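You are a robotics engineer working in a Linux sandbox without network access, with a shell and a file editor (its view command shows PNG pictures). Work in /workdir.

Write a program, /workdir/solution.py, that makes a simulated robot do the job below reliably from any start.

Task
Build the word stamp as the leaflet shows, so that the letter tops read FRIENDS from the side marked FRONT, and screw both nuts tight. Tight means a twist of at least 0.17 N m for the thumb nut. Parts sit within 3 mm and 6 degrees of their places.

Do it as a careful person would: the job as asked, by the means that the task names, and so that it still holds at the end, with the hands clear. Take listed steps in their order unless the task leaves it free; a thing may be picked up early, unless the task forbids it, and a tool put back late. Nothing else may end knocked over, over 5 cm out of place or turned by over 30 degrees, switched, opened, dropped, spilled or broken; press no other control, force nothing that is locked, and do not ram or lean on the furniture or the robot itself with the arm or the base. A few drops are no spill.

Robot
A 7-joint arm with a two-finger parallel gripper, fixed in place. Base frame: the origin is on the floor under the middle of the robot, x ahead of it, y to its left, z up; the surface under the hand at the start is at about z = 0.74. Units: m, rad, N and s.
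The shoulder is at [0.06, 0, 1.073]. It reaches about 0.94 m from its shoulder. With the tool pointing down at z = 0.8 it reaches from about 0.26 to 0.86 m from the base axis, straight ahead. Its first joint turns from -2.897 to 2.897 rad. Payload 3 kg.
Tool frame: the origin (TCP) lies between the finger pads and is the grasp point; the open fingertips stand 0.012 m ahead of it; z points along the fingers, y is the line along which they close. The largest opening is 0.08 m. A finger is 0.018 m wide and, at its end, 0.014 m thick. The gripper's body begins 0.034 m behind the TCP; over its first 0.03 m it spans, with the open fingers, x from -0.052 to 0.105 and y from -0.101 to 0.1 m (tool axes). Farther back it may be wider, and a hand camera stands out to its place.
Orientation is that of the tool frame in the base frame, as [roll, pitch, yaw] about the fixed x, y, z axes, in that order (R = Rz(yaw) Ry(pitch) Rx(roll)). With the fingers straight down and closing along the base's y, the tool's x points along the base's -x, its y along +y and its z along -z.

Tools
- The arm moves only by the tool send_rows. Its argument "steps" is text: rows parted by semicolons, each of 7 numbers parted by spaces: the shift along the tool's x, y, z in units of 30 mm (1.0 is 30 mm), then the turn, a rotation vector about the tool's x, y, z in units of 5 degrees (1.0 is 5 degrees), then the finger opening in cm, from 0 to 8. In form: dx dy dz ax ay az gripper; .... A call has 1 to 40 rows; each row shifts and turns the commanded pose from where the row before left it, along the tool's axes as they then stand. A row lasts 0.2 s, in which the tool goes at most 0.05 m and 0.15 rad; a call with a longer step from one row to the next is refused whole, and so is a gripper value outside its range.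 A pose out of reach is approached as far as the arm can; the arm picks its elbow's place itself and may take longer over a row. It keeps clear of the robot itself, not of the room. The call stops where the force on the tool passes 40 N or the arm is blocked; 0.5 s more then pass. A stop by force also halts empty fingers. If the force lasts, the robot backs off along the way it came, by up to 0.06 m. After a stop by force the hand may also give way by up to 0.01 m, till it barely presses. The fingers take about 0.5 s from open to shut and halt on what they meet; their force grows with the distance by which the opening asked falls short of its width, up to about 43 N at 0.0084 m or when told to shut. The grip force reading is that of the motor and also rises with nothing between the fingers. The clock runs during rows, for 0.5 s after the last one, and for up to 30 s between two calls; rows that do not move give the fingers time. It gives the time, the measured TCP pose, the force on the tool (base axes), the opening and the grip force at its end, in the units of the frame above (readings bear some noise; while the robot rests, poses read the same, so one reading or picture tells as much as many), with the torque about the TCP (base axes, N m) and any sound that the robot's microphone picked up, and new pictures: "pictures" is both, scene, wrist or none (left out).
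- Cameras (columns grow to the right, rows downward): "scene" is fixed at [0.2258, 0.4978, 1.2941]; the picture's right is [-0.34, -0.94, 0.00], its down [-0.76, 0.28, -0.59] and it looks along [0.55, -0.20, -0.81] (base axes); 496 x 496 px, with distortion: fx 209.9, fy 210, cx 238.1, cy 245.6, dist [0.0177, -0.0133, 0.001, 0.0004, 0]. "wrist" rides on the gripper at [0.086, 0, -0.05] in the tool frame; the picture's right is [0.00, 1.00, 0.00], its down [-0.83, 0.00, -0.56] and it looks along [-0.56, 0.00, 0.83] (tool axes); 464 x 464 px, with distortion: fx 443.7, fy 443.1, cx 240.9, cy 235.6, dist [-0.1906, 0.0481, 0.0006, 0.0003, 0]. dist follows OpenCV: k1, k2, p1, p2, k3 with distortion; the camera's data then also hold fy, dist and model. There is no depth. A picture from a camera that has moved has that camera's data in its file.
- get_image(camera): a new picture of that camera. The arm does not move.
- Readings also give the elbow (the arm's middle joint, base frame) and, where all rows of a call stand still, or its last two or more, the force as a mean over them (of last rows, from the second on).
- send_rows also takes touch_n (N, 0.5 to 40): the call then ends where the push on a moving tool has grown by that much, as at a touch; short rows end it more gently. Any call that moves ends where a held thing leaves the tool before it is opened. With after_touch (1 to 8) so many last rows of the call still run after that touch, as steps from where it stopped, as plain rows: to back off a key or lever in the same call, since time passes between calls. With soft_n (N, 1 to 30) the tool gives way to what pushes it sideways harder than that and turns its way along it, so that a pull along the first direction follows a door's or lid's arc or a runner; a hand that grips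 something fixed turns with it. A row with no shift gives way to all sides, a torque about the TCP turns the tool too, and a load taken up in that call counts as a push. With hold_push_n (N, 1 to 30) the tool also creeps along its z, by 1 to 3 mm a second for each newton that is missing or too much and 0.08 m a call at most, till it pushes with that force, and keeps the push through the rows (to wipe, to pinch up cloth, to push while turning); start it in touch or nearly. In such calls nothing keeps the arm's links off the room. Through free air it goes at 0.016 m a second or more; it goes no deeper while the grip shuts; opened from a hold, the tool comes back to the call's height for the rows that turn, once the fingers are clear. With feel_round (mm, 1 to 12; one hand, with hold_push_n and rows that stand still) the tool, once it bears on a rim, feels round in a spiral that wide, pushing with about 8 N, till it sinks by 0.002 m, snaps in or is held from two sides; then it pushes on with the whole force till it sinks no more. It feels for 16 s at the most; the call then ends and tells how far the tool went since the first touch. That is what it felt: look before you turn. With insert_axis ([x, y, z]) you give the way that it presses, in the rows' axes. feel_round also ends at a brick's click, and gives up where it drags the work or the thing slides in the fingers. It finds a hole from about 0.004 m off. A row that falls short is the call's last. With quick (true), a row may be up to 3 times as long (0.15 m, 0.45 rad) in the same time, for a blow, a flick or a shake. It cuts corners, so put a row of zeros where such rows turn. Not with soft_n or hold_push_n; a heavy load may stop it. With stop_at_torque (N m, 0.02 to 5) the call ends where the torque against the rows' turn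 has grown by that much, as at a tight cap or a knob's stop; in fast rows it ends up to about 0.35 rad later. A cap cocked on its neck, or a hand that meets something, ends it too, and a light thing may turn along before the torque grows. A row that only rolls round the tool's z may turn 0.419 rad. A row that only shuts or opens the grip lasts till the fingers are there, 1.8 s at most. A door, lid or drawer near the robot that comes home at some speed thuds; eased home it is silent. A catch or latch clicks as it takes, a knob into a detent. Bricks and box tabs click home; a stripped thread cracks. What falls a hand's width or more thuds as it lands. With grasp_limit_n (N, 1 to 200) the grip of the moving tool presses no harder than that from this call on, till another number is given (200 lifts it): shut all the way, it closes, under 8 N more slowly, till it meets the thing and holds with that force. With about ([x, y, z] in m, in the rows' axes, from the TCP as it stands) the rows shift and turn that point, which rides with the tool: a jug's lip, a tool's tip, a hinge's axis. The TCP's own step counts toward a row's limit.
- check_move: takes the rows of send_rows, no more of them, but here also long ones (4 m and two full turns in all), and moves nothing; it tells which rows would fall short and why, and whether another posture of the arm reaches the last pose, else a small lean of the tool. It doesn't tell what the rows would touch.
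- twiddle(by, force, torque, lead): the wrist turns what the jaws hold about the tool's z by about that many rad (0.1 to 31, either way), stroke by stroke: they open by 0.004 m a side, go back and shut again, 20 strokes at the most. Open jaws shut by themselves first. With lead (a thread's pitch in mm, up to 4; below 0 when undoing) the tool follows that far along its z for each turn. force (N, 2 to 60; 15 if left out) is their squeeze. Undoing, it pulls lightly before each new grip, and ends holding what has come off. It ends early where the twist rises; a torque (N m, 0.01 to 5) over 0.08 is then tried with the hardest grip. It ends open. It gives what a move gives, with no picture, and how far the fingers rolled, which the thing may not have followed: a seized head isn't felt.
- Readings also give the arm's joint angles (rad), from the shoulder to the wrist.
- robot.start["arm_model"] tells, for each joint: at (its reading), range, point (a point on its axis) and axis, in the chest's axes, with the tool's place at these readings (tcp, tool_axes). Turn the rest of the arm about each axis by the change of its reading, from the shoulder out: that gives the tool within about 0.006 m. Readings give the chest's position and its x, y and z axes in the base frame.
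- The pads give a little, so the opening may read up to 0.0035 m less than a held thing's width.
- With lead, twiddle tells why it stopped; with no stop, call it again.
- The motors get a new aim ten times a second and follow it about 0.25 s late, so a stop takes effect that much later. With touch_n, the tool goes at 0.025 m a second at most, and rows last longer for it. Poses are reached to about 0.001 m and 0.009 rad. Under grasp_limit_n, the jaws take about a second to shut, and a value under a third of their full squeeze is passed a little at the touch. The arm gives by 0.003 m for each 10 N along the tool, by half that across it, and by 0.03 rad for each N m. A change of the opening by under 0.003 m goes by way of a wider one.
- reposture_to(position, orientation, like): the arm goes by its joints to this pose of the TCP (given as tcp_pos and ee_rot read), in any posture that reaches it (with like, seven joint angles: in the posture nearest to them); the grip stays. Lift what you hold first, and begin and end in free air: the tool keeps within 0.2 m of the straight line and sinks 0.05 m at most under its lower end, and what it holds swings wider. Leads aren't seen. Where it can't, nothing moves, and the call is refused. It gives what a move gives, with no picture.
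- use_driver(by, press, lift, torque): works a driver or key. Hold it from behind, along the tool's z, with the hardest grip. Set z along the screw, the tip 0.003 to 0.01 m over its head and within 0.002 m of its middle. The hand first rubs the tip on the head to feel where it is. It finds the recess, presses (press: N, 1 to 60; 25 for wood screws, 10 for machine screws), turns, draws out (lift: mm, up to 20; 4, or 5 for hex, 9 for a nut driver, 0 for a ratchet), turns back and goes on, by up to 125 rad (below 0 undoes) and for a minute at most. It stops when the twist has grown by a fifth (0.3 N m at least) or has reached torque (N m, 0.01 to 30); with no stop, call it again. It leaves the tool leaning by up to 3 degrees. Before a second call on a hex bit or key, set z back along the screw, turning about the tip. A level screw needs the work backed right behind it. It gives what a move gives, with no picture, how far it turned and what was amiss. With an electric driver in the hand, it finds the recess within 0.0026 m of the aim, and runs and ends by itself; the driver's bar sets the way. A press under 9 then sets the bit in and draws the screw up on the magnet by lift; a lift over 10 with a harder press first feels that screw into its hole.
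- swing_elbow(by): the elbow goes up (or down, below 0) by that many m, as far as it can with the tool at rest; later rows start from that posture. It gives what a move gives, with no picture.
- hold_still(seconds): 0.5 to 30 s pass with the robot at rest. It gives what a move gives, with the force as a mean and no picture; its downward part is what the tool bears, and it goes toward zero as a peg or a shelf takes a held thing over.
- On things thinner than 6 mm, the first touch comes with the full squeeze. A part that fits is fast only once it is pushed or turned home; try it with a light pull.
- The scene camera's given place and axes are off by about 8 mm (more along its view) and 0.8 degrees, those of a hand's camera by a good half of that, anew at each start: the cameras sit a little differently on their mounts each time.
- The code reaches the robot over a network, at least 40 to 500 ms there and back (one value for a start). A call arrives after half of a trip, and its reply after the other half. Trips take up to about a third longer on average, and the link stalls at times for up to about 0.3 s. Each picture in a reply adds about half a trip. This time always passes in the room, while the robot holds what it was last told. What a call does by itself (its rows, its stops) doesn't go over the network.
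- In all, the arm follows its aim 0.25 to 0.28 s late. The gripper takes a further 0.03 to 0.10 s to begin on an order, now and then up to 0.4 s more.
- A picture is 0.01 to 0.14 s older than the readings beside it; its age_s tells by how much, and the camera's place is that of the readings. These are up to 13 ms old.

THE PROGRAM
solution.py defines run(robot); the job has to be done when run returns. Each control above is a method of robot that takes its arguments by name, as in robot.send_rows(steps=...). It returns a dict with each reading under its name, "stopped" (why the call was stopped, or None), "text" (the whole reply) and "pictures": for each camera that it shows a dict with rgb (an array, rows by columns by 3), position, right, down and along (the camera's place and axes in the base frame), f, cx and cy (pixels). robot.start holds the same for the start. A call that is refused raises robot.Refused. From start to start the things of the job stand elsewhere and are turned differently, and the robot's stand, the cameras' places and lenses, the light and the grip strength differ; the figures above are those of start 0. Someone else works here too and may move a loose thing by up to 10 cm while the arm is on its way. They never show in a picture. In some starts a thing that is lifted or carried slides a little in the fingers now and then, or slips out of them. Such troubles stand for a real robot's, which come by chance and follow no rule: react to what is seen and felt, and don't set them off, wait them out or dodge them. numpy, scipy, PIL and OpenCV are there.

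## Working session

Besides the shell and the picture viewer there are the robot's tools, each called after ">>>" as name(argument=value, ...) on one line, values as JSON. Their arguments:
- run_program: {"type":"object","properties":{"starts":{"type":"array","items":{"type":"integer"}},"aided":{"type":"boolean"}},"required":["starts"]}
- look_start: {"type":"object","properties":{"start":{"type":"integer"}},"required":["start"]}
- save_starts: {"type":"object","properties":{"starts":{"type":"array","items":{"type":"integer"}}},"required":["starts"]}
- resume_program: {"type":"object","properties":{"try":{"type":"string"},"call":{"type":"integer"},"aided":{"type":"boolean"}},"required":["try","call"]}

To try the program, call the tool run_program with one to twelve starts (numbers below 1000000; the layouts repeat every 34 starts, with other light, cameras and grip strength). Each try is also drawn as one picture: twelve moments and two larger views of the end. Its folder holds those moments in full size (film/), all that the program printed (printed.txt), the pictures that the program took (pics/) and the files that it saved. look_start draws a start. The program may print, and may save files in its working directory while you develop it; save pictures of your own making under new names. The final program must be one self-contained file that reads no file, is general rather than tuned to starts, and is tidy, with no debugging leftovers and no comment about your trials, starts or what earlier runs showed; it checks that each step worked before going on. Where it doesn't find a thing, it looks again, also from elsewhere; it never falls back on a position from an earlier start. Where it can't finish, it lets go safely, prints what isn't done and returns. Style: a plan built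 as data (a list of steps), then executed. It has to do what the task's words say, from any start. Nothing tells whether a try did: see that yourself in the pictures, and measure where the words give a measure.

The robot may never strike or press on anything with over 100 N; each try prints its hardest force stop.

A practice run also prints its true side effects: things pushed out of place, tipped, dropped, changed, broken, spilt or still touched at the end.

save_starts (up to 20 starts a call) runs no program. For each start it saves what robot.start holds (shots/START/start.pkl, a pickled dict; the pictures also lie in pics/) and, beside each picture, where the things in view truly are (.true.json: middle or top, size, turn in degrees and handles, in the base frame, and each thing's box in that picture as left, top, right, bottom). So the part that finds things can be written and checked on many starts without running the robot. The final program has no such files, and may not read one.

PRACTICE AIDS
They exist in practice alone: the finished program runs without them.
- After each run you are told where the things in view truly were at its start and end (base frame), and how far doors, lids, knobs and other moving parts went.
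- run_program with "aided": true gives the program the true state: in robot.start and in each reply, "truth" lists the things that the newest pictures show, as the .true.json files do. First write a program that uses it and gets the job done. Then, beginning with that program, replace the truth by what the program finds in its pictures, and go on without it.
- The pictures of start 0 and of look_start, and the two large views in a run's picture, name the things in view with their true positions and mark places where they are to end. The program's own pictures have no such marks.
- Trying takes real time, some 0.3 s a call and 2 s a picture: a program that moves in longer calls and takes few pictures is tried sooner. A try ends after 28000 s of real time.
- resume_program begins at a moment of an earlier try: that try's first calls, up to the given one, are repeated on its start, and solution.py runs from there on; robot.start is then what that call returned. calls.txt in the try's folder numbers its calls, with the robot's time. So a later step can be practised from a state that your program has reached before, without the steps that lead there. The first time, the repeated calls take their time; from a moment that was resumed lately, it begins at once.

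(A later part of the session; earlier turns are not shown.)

View /workdir/dev/a.png

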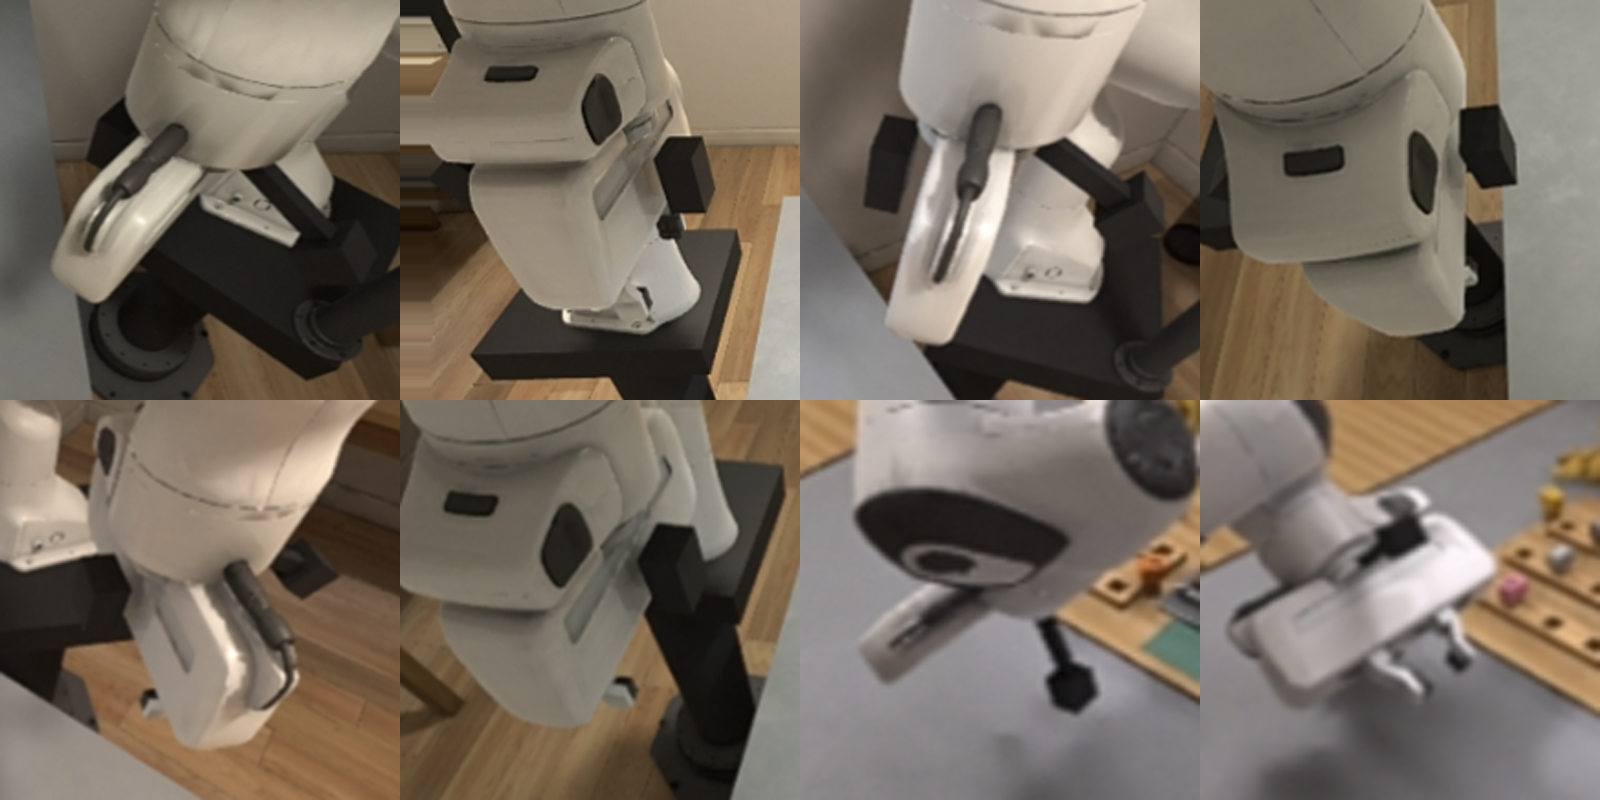

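```bash
cd /workdir; cat > dev/geo.py <<'E'
import pickle,cv2,numpy as np,sys
from scipy.spatial.transform import Rotation as Rot
from scipy.optimize import least_squares
L=[g['pictures']['wrist'] for g in pickle.load(open('runs/006_start0/log.pkl','rb'))]
def Rz(a): return Rot.from_euler('z',a).as_matrix()
def cam(c,m):
    R=np.stack([c['right'],c['down'],c['along']],1); return c['position']+R@m[:3],R@Rot.from_rotvec(m[3:6]).as_matrix()
def proj(c,P,m):
    p,R=cam(c,m); d=(P-p)@R; x=d[...,0]/d[...,2]; y=d[...,1]/d[...,2]
    k1,k2,p1,p2,k3=c['dist']; e=m[6:] if len(m)>6 else np.zeros(4); k1=k1+e[3]
    r=x*x+y*y; g=1+k1*r+k2*r*r+k3*r**3
    return np.stack([(c['f']+e[0])*(x*g+2*p1*x*y+p2*(r+2*x*x))+c['cx']+e[1],(c['fy']+e[0])*(y*g+p1*(r+2*y*y)+2*p2*x*y)+c['cy']+e[2]],-1)
def rect(cx,cy,hx,hy,z,n=4,inward=False):
    P=[];N=[]
    for s in (-1,1):
        for t in np.linspace(-.7,.7,n) if n<6 else np.linspace(-.95,.95,n):
            P.append([cx+t*hx,cy+s*hy,z]);N.append([0,s,0])
        for t in np.linspace(-.65,.65,4):
            P.append([cx+s*hx,cy+t*hy,z]);N.append([s,0,0])
    return np.array(P),np.array(N)*(-1 if inward else 1)
def frame(g):
    parts=[rect(0,0,g[0],g[1],0,30)]+[rect(g[2]*k,0,g[3],g[4],0,4,True) for k in range(-3,4)]
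    return np.vstack([p[0] for p in parts]),np.vstack([p[1] for p in parts])
def seek(sig,uv,n,reach,mag=False):
    t=np.arange(-reach-1,reach+1.01,0.25); tan=n[:,::-1]*[1,-1]
    prof=sum(cv2.remap(sig,*(uv[:,None]+t[None,:,None]*n[:,None]+k*tan[:,None]).astype(np.float32).transpose(2,0,1),cv2.INTER_CUBIC) for k in(-1,0,1))/3
    g=prof[:,:-8]-prof[:,8:]
    if mag: g=np.linalg.norm(g,axis=-1)
    i=np.clip(g.argmax(1),1,g.shape[1]-2); r=np.arange(len(g)); a,b,c=g[r,i-1],g[r,i],g[r,i+1]
    return t[4:-4][i]+0.25*np.clip(0.5*(a-c)/np.minimum(a-2*b+c,-1e-6),-1,1),b
def free(uv): return (uv>6).all(1)&(uv<458).all(1)&~((uv[:,1]>340)&((uv[:,0]<95)|(uv[:,0]>372)))
if __name__=='__main__':
  for gamma in (1,2.2):
   for intr in (0,1):
    x=np.r_[0.568,0.384,0.781,-np.pi/4,0.108,0.018,0.02,0.0077,0.0077,np.zeros(6+4*intr)]
    def W(x,e=0):
        P,N=frame(x[4:9]); return (P+e*N)@Rz(x[3]).T+x[:3]
    S=[(lambda f:f[...,0]-f[...,2])(255*(c['rgb'].astype(np.float32)/255)**gamma) for c in L]
    for reach in (12,8,6,4,3,2,2):
        obs=[]
        for i in list(range(11))+[14]:
            c=L[i];uv=proj(c,W(x),x[9:]); P,N=frame(x[4:9]); T=np.cross(N,[0,0,1])@Rz(x[3]).T
            t=proj(c,W(x)+1e-4*T,x[9:])-uv; n=t[:,::-1]*[1,-1]; n/=np.linalg.norm(n,axis=1)[:,None]
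            n*=np.sign((n*(proj(c,W(x,1e-4),x[9:])-uv)).sum(1))[:,None]
            d,s=seek(S[i],uv,n,reach); ok=free(uv)&(s>3); obs.append((c,ok,uv+d[:,None]*n,n))
        def res(y):
            if reach>4: y=np.r_[y[:4],x[4:9],y[9:15]]
            w=W(y); return np.concatenate([((proj(c,w,y[9:])-t)*n).sum(1)[ok] for c,ok,t,n in obs])
        x=least_squares(res,x,loss='cauchy',f_scale=max(0.3,reach/6),x_scale=np.r_[[1e-3]*15,[1,1,1,.01]*intr]).x
    print(gamma,intr,'med',np.median(abs(res(x))).round(3),'pose',x[:3].round(4),np.degrees(x[3]).round(2),'geo',(x[4:9]*1e3).round(2),'mount',(x[9:12]*1e3).round(2),np.degrees(x[12:15]).round(2),x[15:].round(3))
    if gamma==1 and not intr: np.save('dev/x0.npy',x)
E
python3 dev/geo.py
```

```text
1 0 med nan pose [0.5641 0.3811 0.7787] -44.39 geo [-7.41327e+03 -4.41342e+04  2.49704e+03 -1.59700e+01 -4.93774e+03] mount [  3.99   4.56 -12.67] [ 0.47 -0.33  0.02] []
1 1 med nan pose [0.5673 0.3839 0.778 ] -46.23 geo [ 2.58147970e+12  4.12792722e+12 -2.58139373e+11  2.23427799e+12
 -1.50850687e+11] mount [10.63  6.61  0.79] [ 1.34 -2.18  0.23] [0. 0. 0. 0.]
2.2 0 med nan pose [0.5644 0.3846 0.8096] -43.36 geo [ 654552.69  225858.76 -579498.51  133567.12 -525709.04] mount [ -2.1   22.73 -32.05] [ 0.12  1.24 -0.76] []
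2.2 1 med nan pose [0.5665 0.3836 0.7782] -44.32 geo [-2281486.34  2409198.96  1185230.53 -1007251.52  1382545.77] mount [  2.45   2.69 -11.69] [ 0.06  0.02 -0.05] [0. 0. 0. 0.]
numpy/_core/fromnumeric.py:3860: RuntimeWarning: Mean of empty slice.
  return _methods._mean(a, axis=axis, dtype=dtype,
numpy/_core/_methods.py:144: RuntimeWarning: invalid value encountered in scalar divide
  ret = ret.dtype.type(ret / rcount)
```

```bash
cd /workdir; python3 - <<'E'
import re
s=open('dev/geo.py').read()
s=s.replace("w=W(y); return np.concatenate([((proj(c,w,y[9:])-t)*n).sum(1)[ok] for c,ok,t,n in obs])","w=W(y); return np.concatenate([((proj(c,w,y[9:])-t)*n).sum(1)[ok] for c,ok,t,n in obs])")
s=s.replace("x=least_squares(res,x,loss='cauchy',f_scale=max(0.3,reach/6),x_scale=np.r_[[1e-3]*15,[1,1,1,.01]*intr]).x",
"x0=x.copy(); sc=np.r_[[1e-3]*15,[1,1,1,.01]*intr]; x=x0+sc*least_squares(lambda d:np.r_[res(x0+d*sc),0.05*d],0*x,loss='cauchy',f_scale=max(0.3,reach/6),diff_step=None).x")
s=s.replace("0.781,-np","0.779,-np").replace("(12,8,6,4,3,2,2)","(8,8,6,6,5,4,3,2,2)")
open('dev/geo.py','w').write(s)
E
python3 dev/geo.py
cat > dev/ov.py <<'E'
import sys; sys.path.insert(0,'dev')
from geo import *
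x=np.load('dev/x0.npy'); ims=[]
for i in (0,1,3,5,7,9):
    im=cv2.resize(L[i]['rgb'][:,:,::-1],None,fx=1.15,fy=1.15,interpolation=cv2.INTER_CUBIC)
    P,N=frame(x[4:9])
    for u in proj(L[i],P@Rz(x[3]).T+x[:3],x[9:]): cv2.circle(im,tuple(np.round((u+.5)*1.15-.5).astype(int).tolist()),1,(0,255,255),-1)
    ims.append(im)
cv2.imwrite('dev/a.png',np.vstack([np.hstack(ims[:3]),np.hstack(ims[3:])]))
E
python3 dev/ov.py
```

```text
1 0 med 0.245 pose [0.5668 0.3838 0.7788] -45.04 geo [107.96  18.03  19.51   7.66   7.67] mount [ 1.66  3.81 -8.93] [0.27 0.17 0.05] []
1 1 med 0.235 pose [0.5668 0.3838 0.7789] -45.06 geo [107.95  18.03  19.51   7.67   7.68] mount [ 1.69  3.97 -9.35] [-0.35  0.1   0.06] [-8.000e-03 -5.070e-01  5.041e+00  4.000e-03]
2.2 0 med 0.272 pose [0.5667 0.3838 0.7787] -45.08 geo [107.83  17.61  19.51   8.12   8.04] mount [ 1.62  3.6  -8.87] [0.25 0.18 0.08] []
2.2 1 med 0.273 pose [0.5667 0.3838 0.7788] -45.08 geo [107.81  17.59  19.5    8.11   8.04] mount [  1.55   3.79 -10.28] [-0.3   0.06  0.08] [ 2.454 -1.052  4.61   0.   ]
```

```bash
cd /workdir; cat > dev/geo2.py <<'E'
import sys; sys.path.insert(0,'dev')
from geo import *
x=np.load('dev/x0.npy'); m=x[9:]
def box_edges(lo,hi,n=6):
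    lo=np.array(lo);hi=np.array(hi);P=[];T=[]
    for a in range(3):
        b,c=(a+1)%3,(a+2)%3
        for sb in(0,1):
            for sc in (0,1):
                for t in np.linspace(.15,.85,n):
                    p=np.zeros(3);p[a]=lo[a]+t*(hi[a]-lo[a]);p[b]=(lo,hi)[sb][b];p[c]=(lo,hi)[sc][c];P.append(p);T.append(np.eye(3)[a])
    return np.array(P),np.array(T)
def hidden(P,eye,boxes):
    h=np.zeros(len(P),bool); d=eye-P
    for lo,hi in boxes:
        a=(np.array(lo)+1e-4-P)/d;b=(np.array(hi)-1e-4-P)/d
        h|=(np.minimum(a,b).max(1)<np.maximum(a,b).min(1))&(np.maximum(a,b).min(1)>0)
    return h
def ring(cx,cy,z,r,n=24):
    a=np.arange(n)*2*np.pi/n
    return np.c_[cx+r*np.cos(a),cy+r*np.sin(a),0*a+z],np.c_[-np.sin(a),np.cos(a),0*a]
def fit(name,model,x0,views,crop,reaches=(5,4,3,2,2)):
    x=np.array(x0,float)
    def W(x):
        B,E=model(x[4:]); E=[box_edges(*b) for b in B[:model.n]]+E
        P=np.vstack([e[0] for e in E]);T=np.vstack([e[1] for e in E]);R=Rz(x[3]);return P@R.T+x[:3],T@R.T,P,B
    for reach in reaches:
        obs=[];w,T,P,B=W(x)
        for i in views:
            c=L[i];uv=proj(c,w,m);t=proj(c,w+1e-4*T,m)-uv;n=t[:,::-1]*[1,-1];n/=np.linalg.norm(n,axis=1)[:,None]
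            d,s=seek(c['rgb'].astype(np.float32),uv,n,reach,True)
            ok=free(uv)&(s>5)&~hidden(P,(cam(c,m)[0]-x[:3])@Rz(x[3]),B);obs.append((c,ok,uv+d[:,None]*n,n))
        def res(y):
            w=W(y)[0];return np.concatenate([((proj(c,w,m)-t)*n).sum(1)[ok] for c,ok,t,n in obs])
        x0=x.copy();x=x0+1e-3*least_squares(lambda d:np.r_[res(x0+d*1e-3),0.03*d],0*x,loss='cauchy',f_scale=max(.3,reach/6)).x
    print(name,np.median(abs(res(x))).round(2),x[:3].round(4),np.degrees(x[3]).round(1),(x[4:]*1e3).round(2))
    ims=[];w=W(x)[0]
    for c,ok,t,n in obs[:4]:
        uv=proj(c,w,m);o=np.round(uv[ok].mean(0)).astype(int)-crop;k=200/crop
        im=cv2.resize(cv2.getRectSubPix(c['rgb'][:,:,::-1].copy(),(2*crop+1,2*crop+1),tuple(map(float,o+crop)))[:-1,:-1],(400,400),interpolation=cv2.INTER_CUBIC)
        for u in uv[ok]: cv2.circle(im,tuple(np.round((u-o+.5)*k-.5).astype(int).tolist()),1,(255,255,0),-1)
        ims.append(im)
    return np.hstack(ims)
def peg(g): return [([-g[0],-g[1],-g[2]],[g[0],g[1],0]),([-g[3],-g[3],-g[4]],[g[3],g[3],-g[2]+.002]),([-g[5],-g[5],-g[6]],[g[5],g[5],-g[4]+.001])],[]
peg.n=3
A=fit('peg',peg,[0.540,0.2118,0.777,np.radians(-36),.009,.012,.018,.007,.035,.006,.037],[20,21,23,24,19,22],60)
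def bar(g): return [([-g[0],-g[1],-g[2]],[g[0],g[1],0]),([-g[3],-g[4],0],[g[3],g[4],g[5]])],[ring(s*g[6],0,0,g[7],12) for s in(-1,1)]
bar.n=2
B=fit('bar',bar,[0.647,0.4768,0.759,np.radians(126),.108,.014,.010,.045,.009,.022,.093,.0035],[11,12,13,14],200)
def nut(g): return [([-.008,-.008,-.015],[.008,.008,0])],[ring(0,0,0,g[0]),ring(0,0,0,g[1],12),ring(0,0,-g[2],g[0])]
nut.n=0
C=fit('nut',nut,[0.696,0.2228,0.764,0,.011,.003,.012],[15,16,17,18],50)
def stud(g):
    E=[ring(s*g[0],0,g[1],g[2],10) for s in (-1,1)]; return [],E
stud.n=0
D=fit('stud',stud,[*x[:4],.093,.045,.003],[0,1,5,6,3,9,10],200)
cv2.imwrite('dev/a.png',np.vstack([A,B,C,D]))
E
python3 dev/geo2.py
```

```text
peg 0.26 [0.54   0.2116 0.7767] -35.5 [ 8.42 11.81 17.46  7.22 35.47  6.45 36.43]
bar 0.35 [0.6468 0.4763 0.7592] 125.6 [107.8   14.09   9.41  44.11   9.53  20.11  91.92   3.36]
nut 0.27 [0.6955 0.2226 0.7641] -0.0 [11.    3.09  9.74]
stud 0.43 [0.5668 0.3839 0.779 ] -45.1 [91.98 45.14  2.06]
```

View /workdir/dev/a.png

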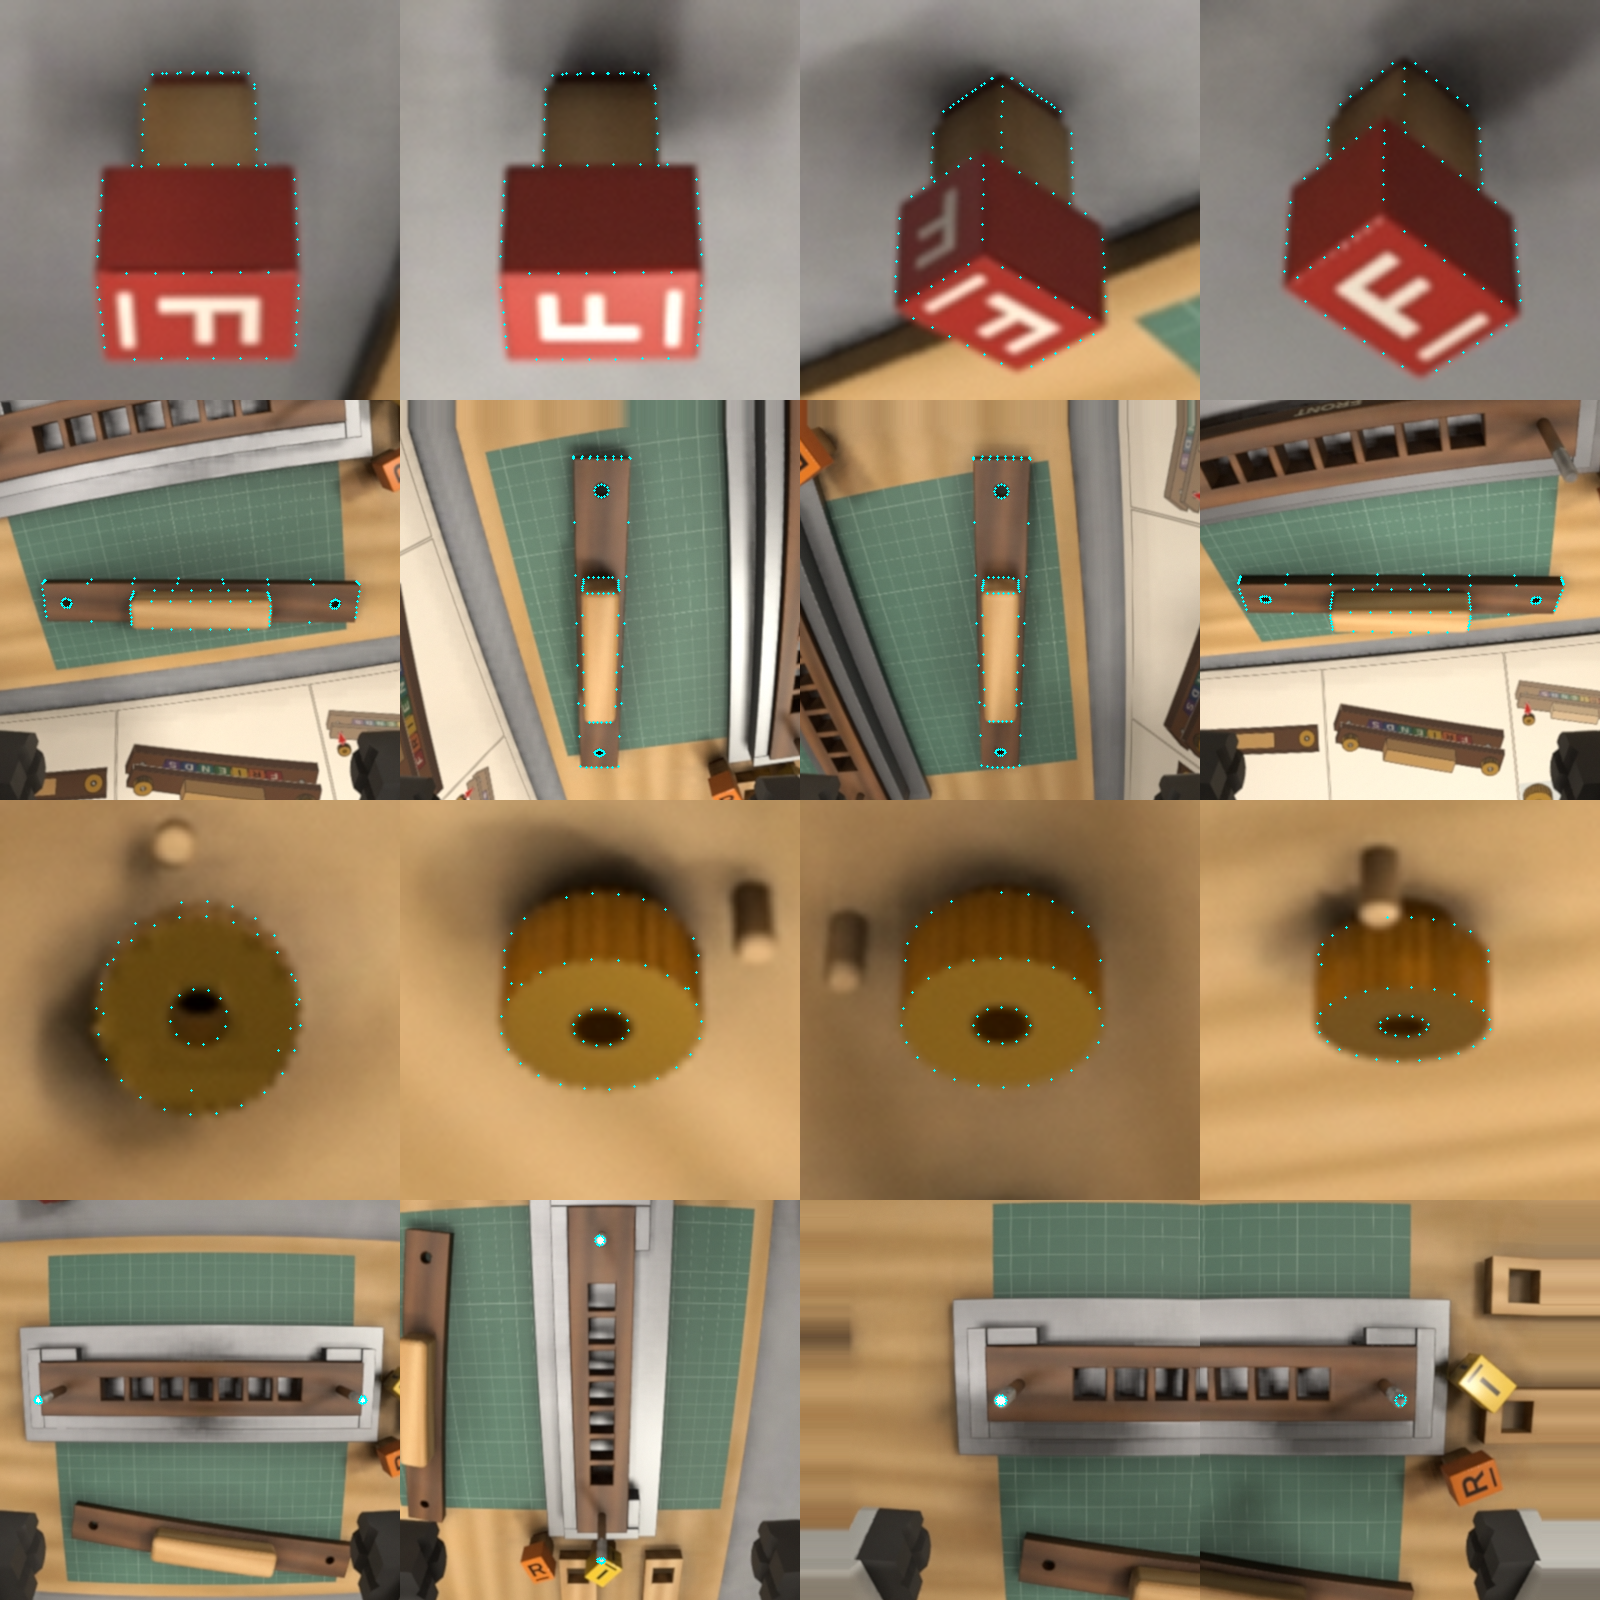

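```bash
cd /workdir; cat > dev/rect.py <<'E'
import sys,json; sys.path.insert(0,'dev')
from geo import *
x=np.load('dev/x0.npy'); m=x[9:]
def ld(n):
    c={k:np.array(v) for k,v in json.load(open(f'runs/004_start0/pics/{n}_wrist.json')).items()}; c['rgb']=cv2.imread(f'runs/004_start0/pics/{n}_wrist.png')[:,:,::-1].copy(); return c
def rec(c,z,u0,u1,v0,v1,s):
    U,V=np.meshgrid(np.arange(u0,u1,s),np.arange(v1,v0,-s)); P=np.stack([U,V,U*0+z],-1)@Rz(x[3]).T+x[:3]
    uv=proj(c,P,m).astype(np.float32); im=cv2.remap(c['rgb'][:,:,::-1].copy(),uv[...,0],uv[...,1],cv2.INTER_CUBIC)
    for u in np.arange(np.ceil(u0*50)/50,u1,.02):
        k=int(round((u-u0)/s)); im[:8,k]=255; im[::4,k]=(255,255,0) if round(u*50)%5==0 else im[::4,k]; cv2.putText(im,'%d'%round(u*100),(k-6,20),0,.35,(0,0,255))
    for v in np.arange(np.ceil(v0*50)/50,v1-1e-6,.02):
        k=min(len(im)-1,int(round((v1-v)/s))); im[k,:8]=255; im[k,::4]=(255,255,0) if round(v*50)%5==0 else im[k,::4]; cv2.putText(im,'%d'%round(v*100),(10,k+4),0,.35,(0,0,255))
    return im
A=[rec(ld('006'),z,-.19,.19,-.12,.2,.0005) for z in (-.030,-.022)]
B=[rec(L[9],-.018,-.38,0,-.12,.14,.0005),rec(L[10],-.030,0,.38,-.12,.14,.0005)]
cv2.imwrite('dev/a.png',np.vstack([np.hstack(A),np.hstack(B)]))
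E
python3 dev/rect.py
```

```text
(no output)
```

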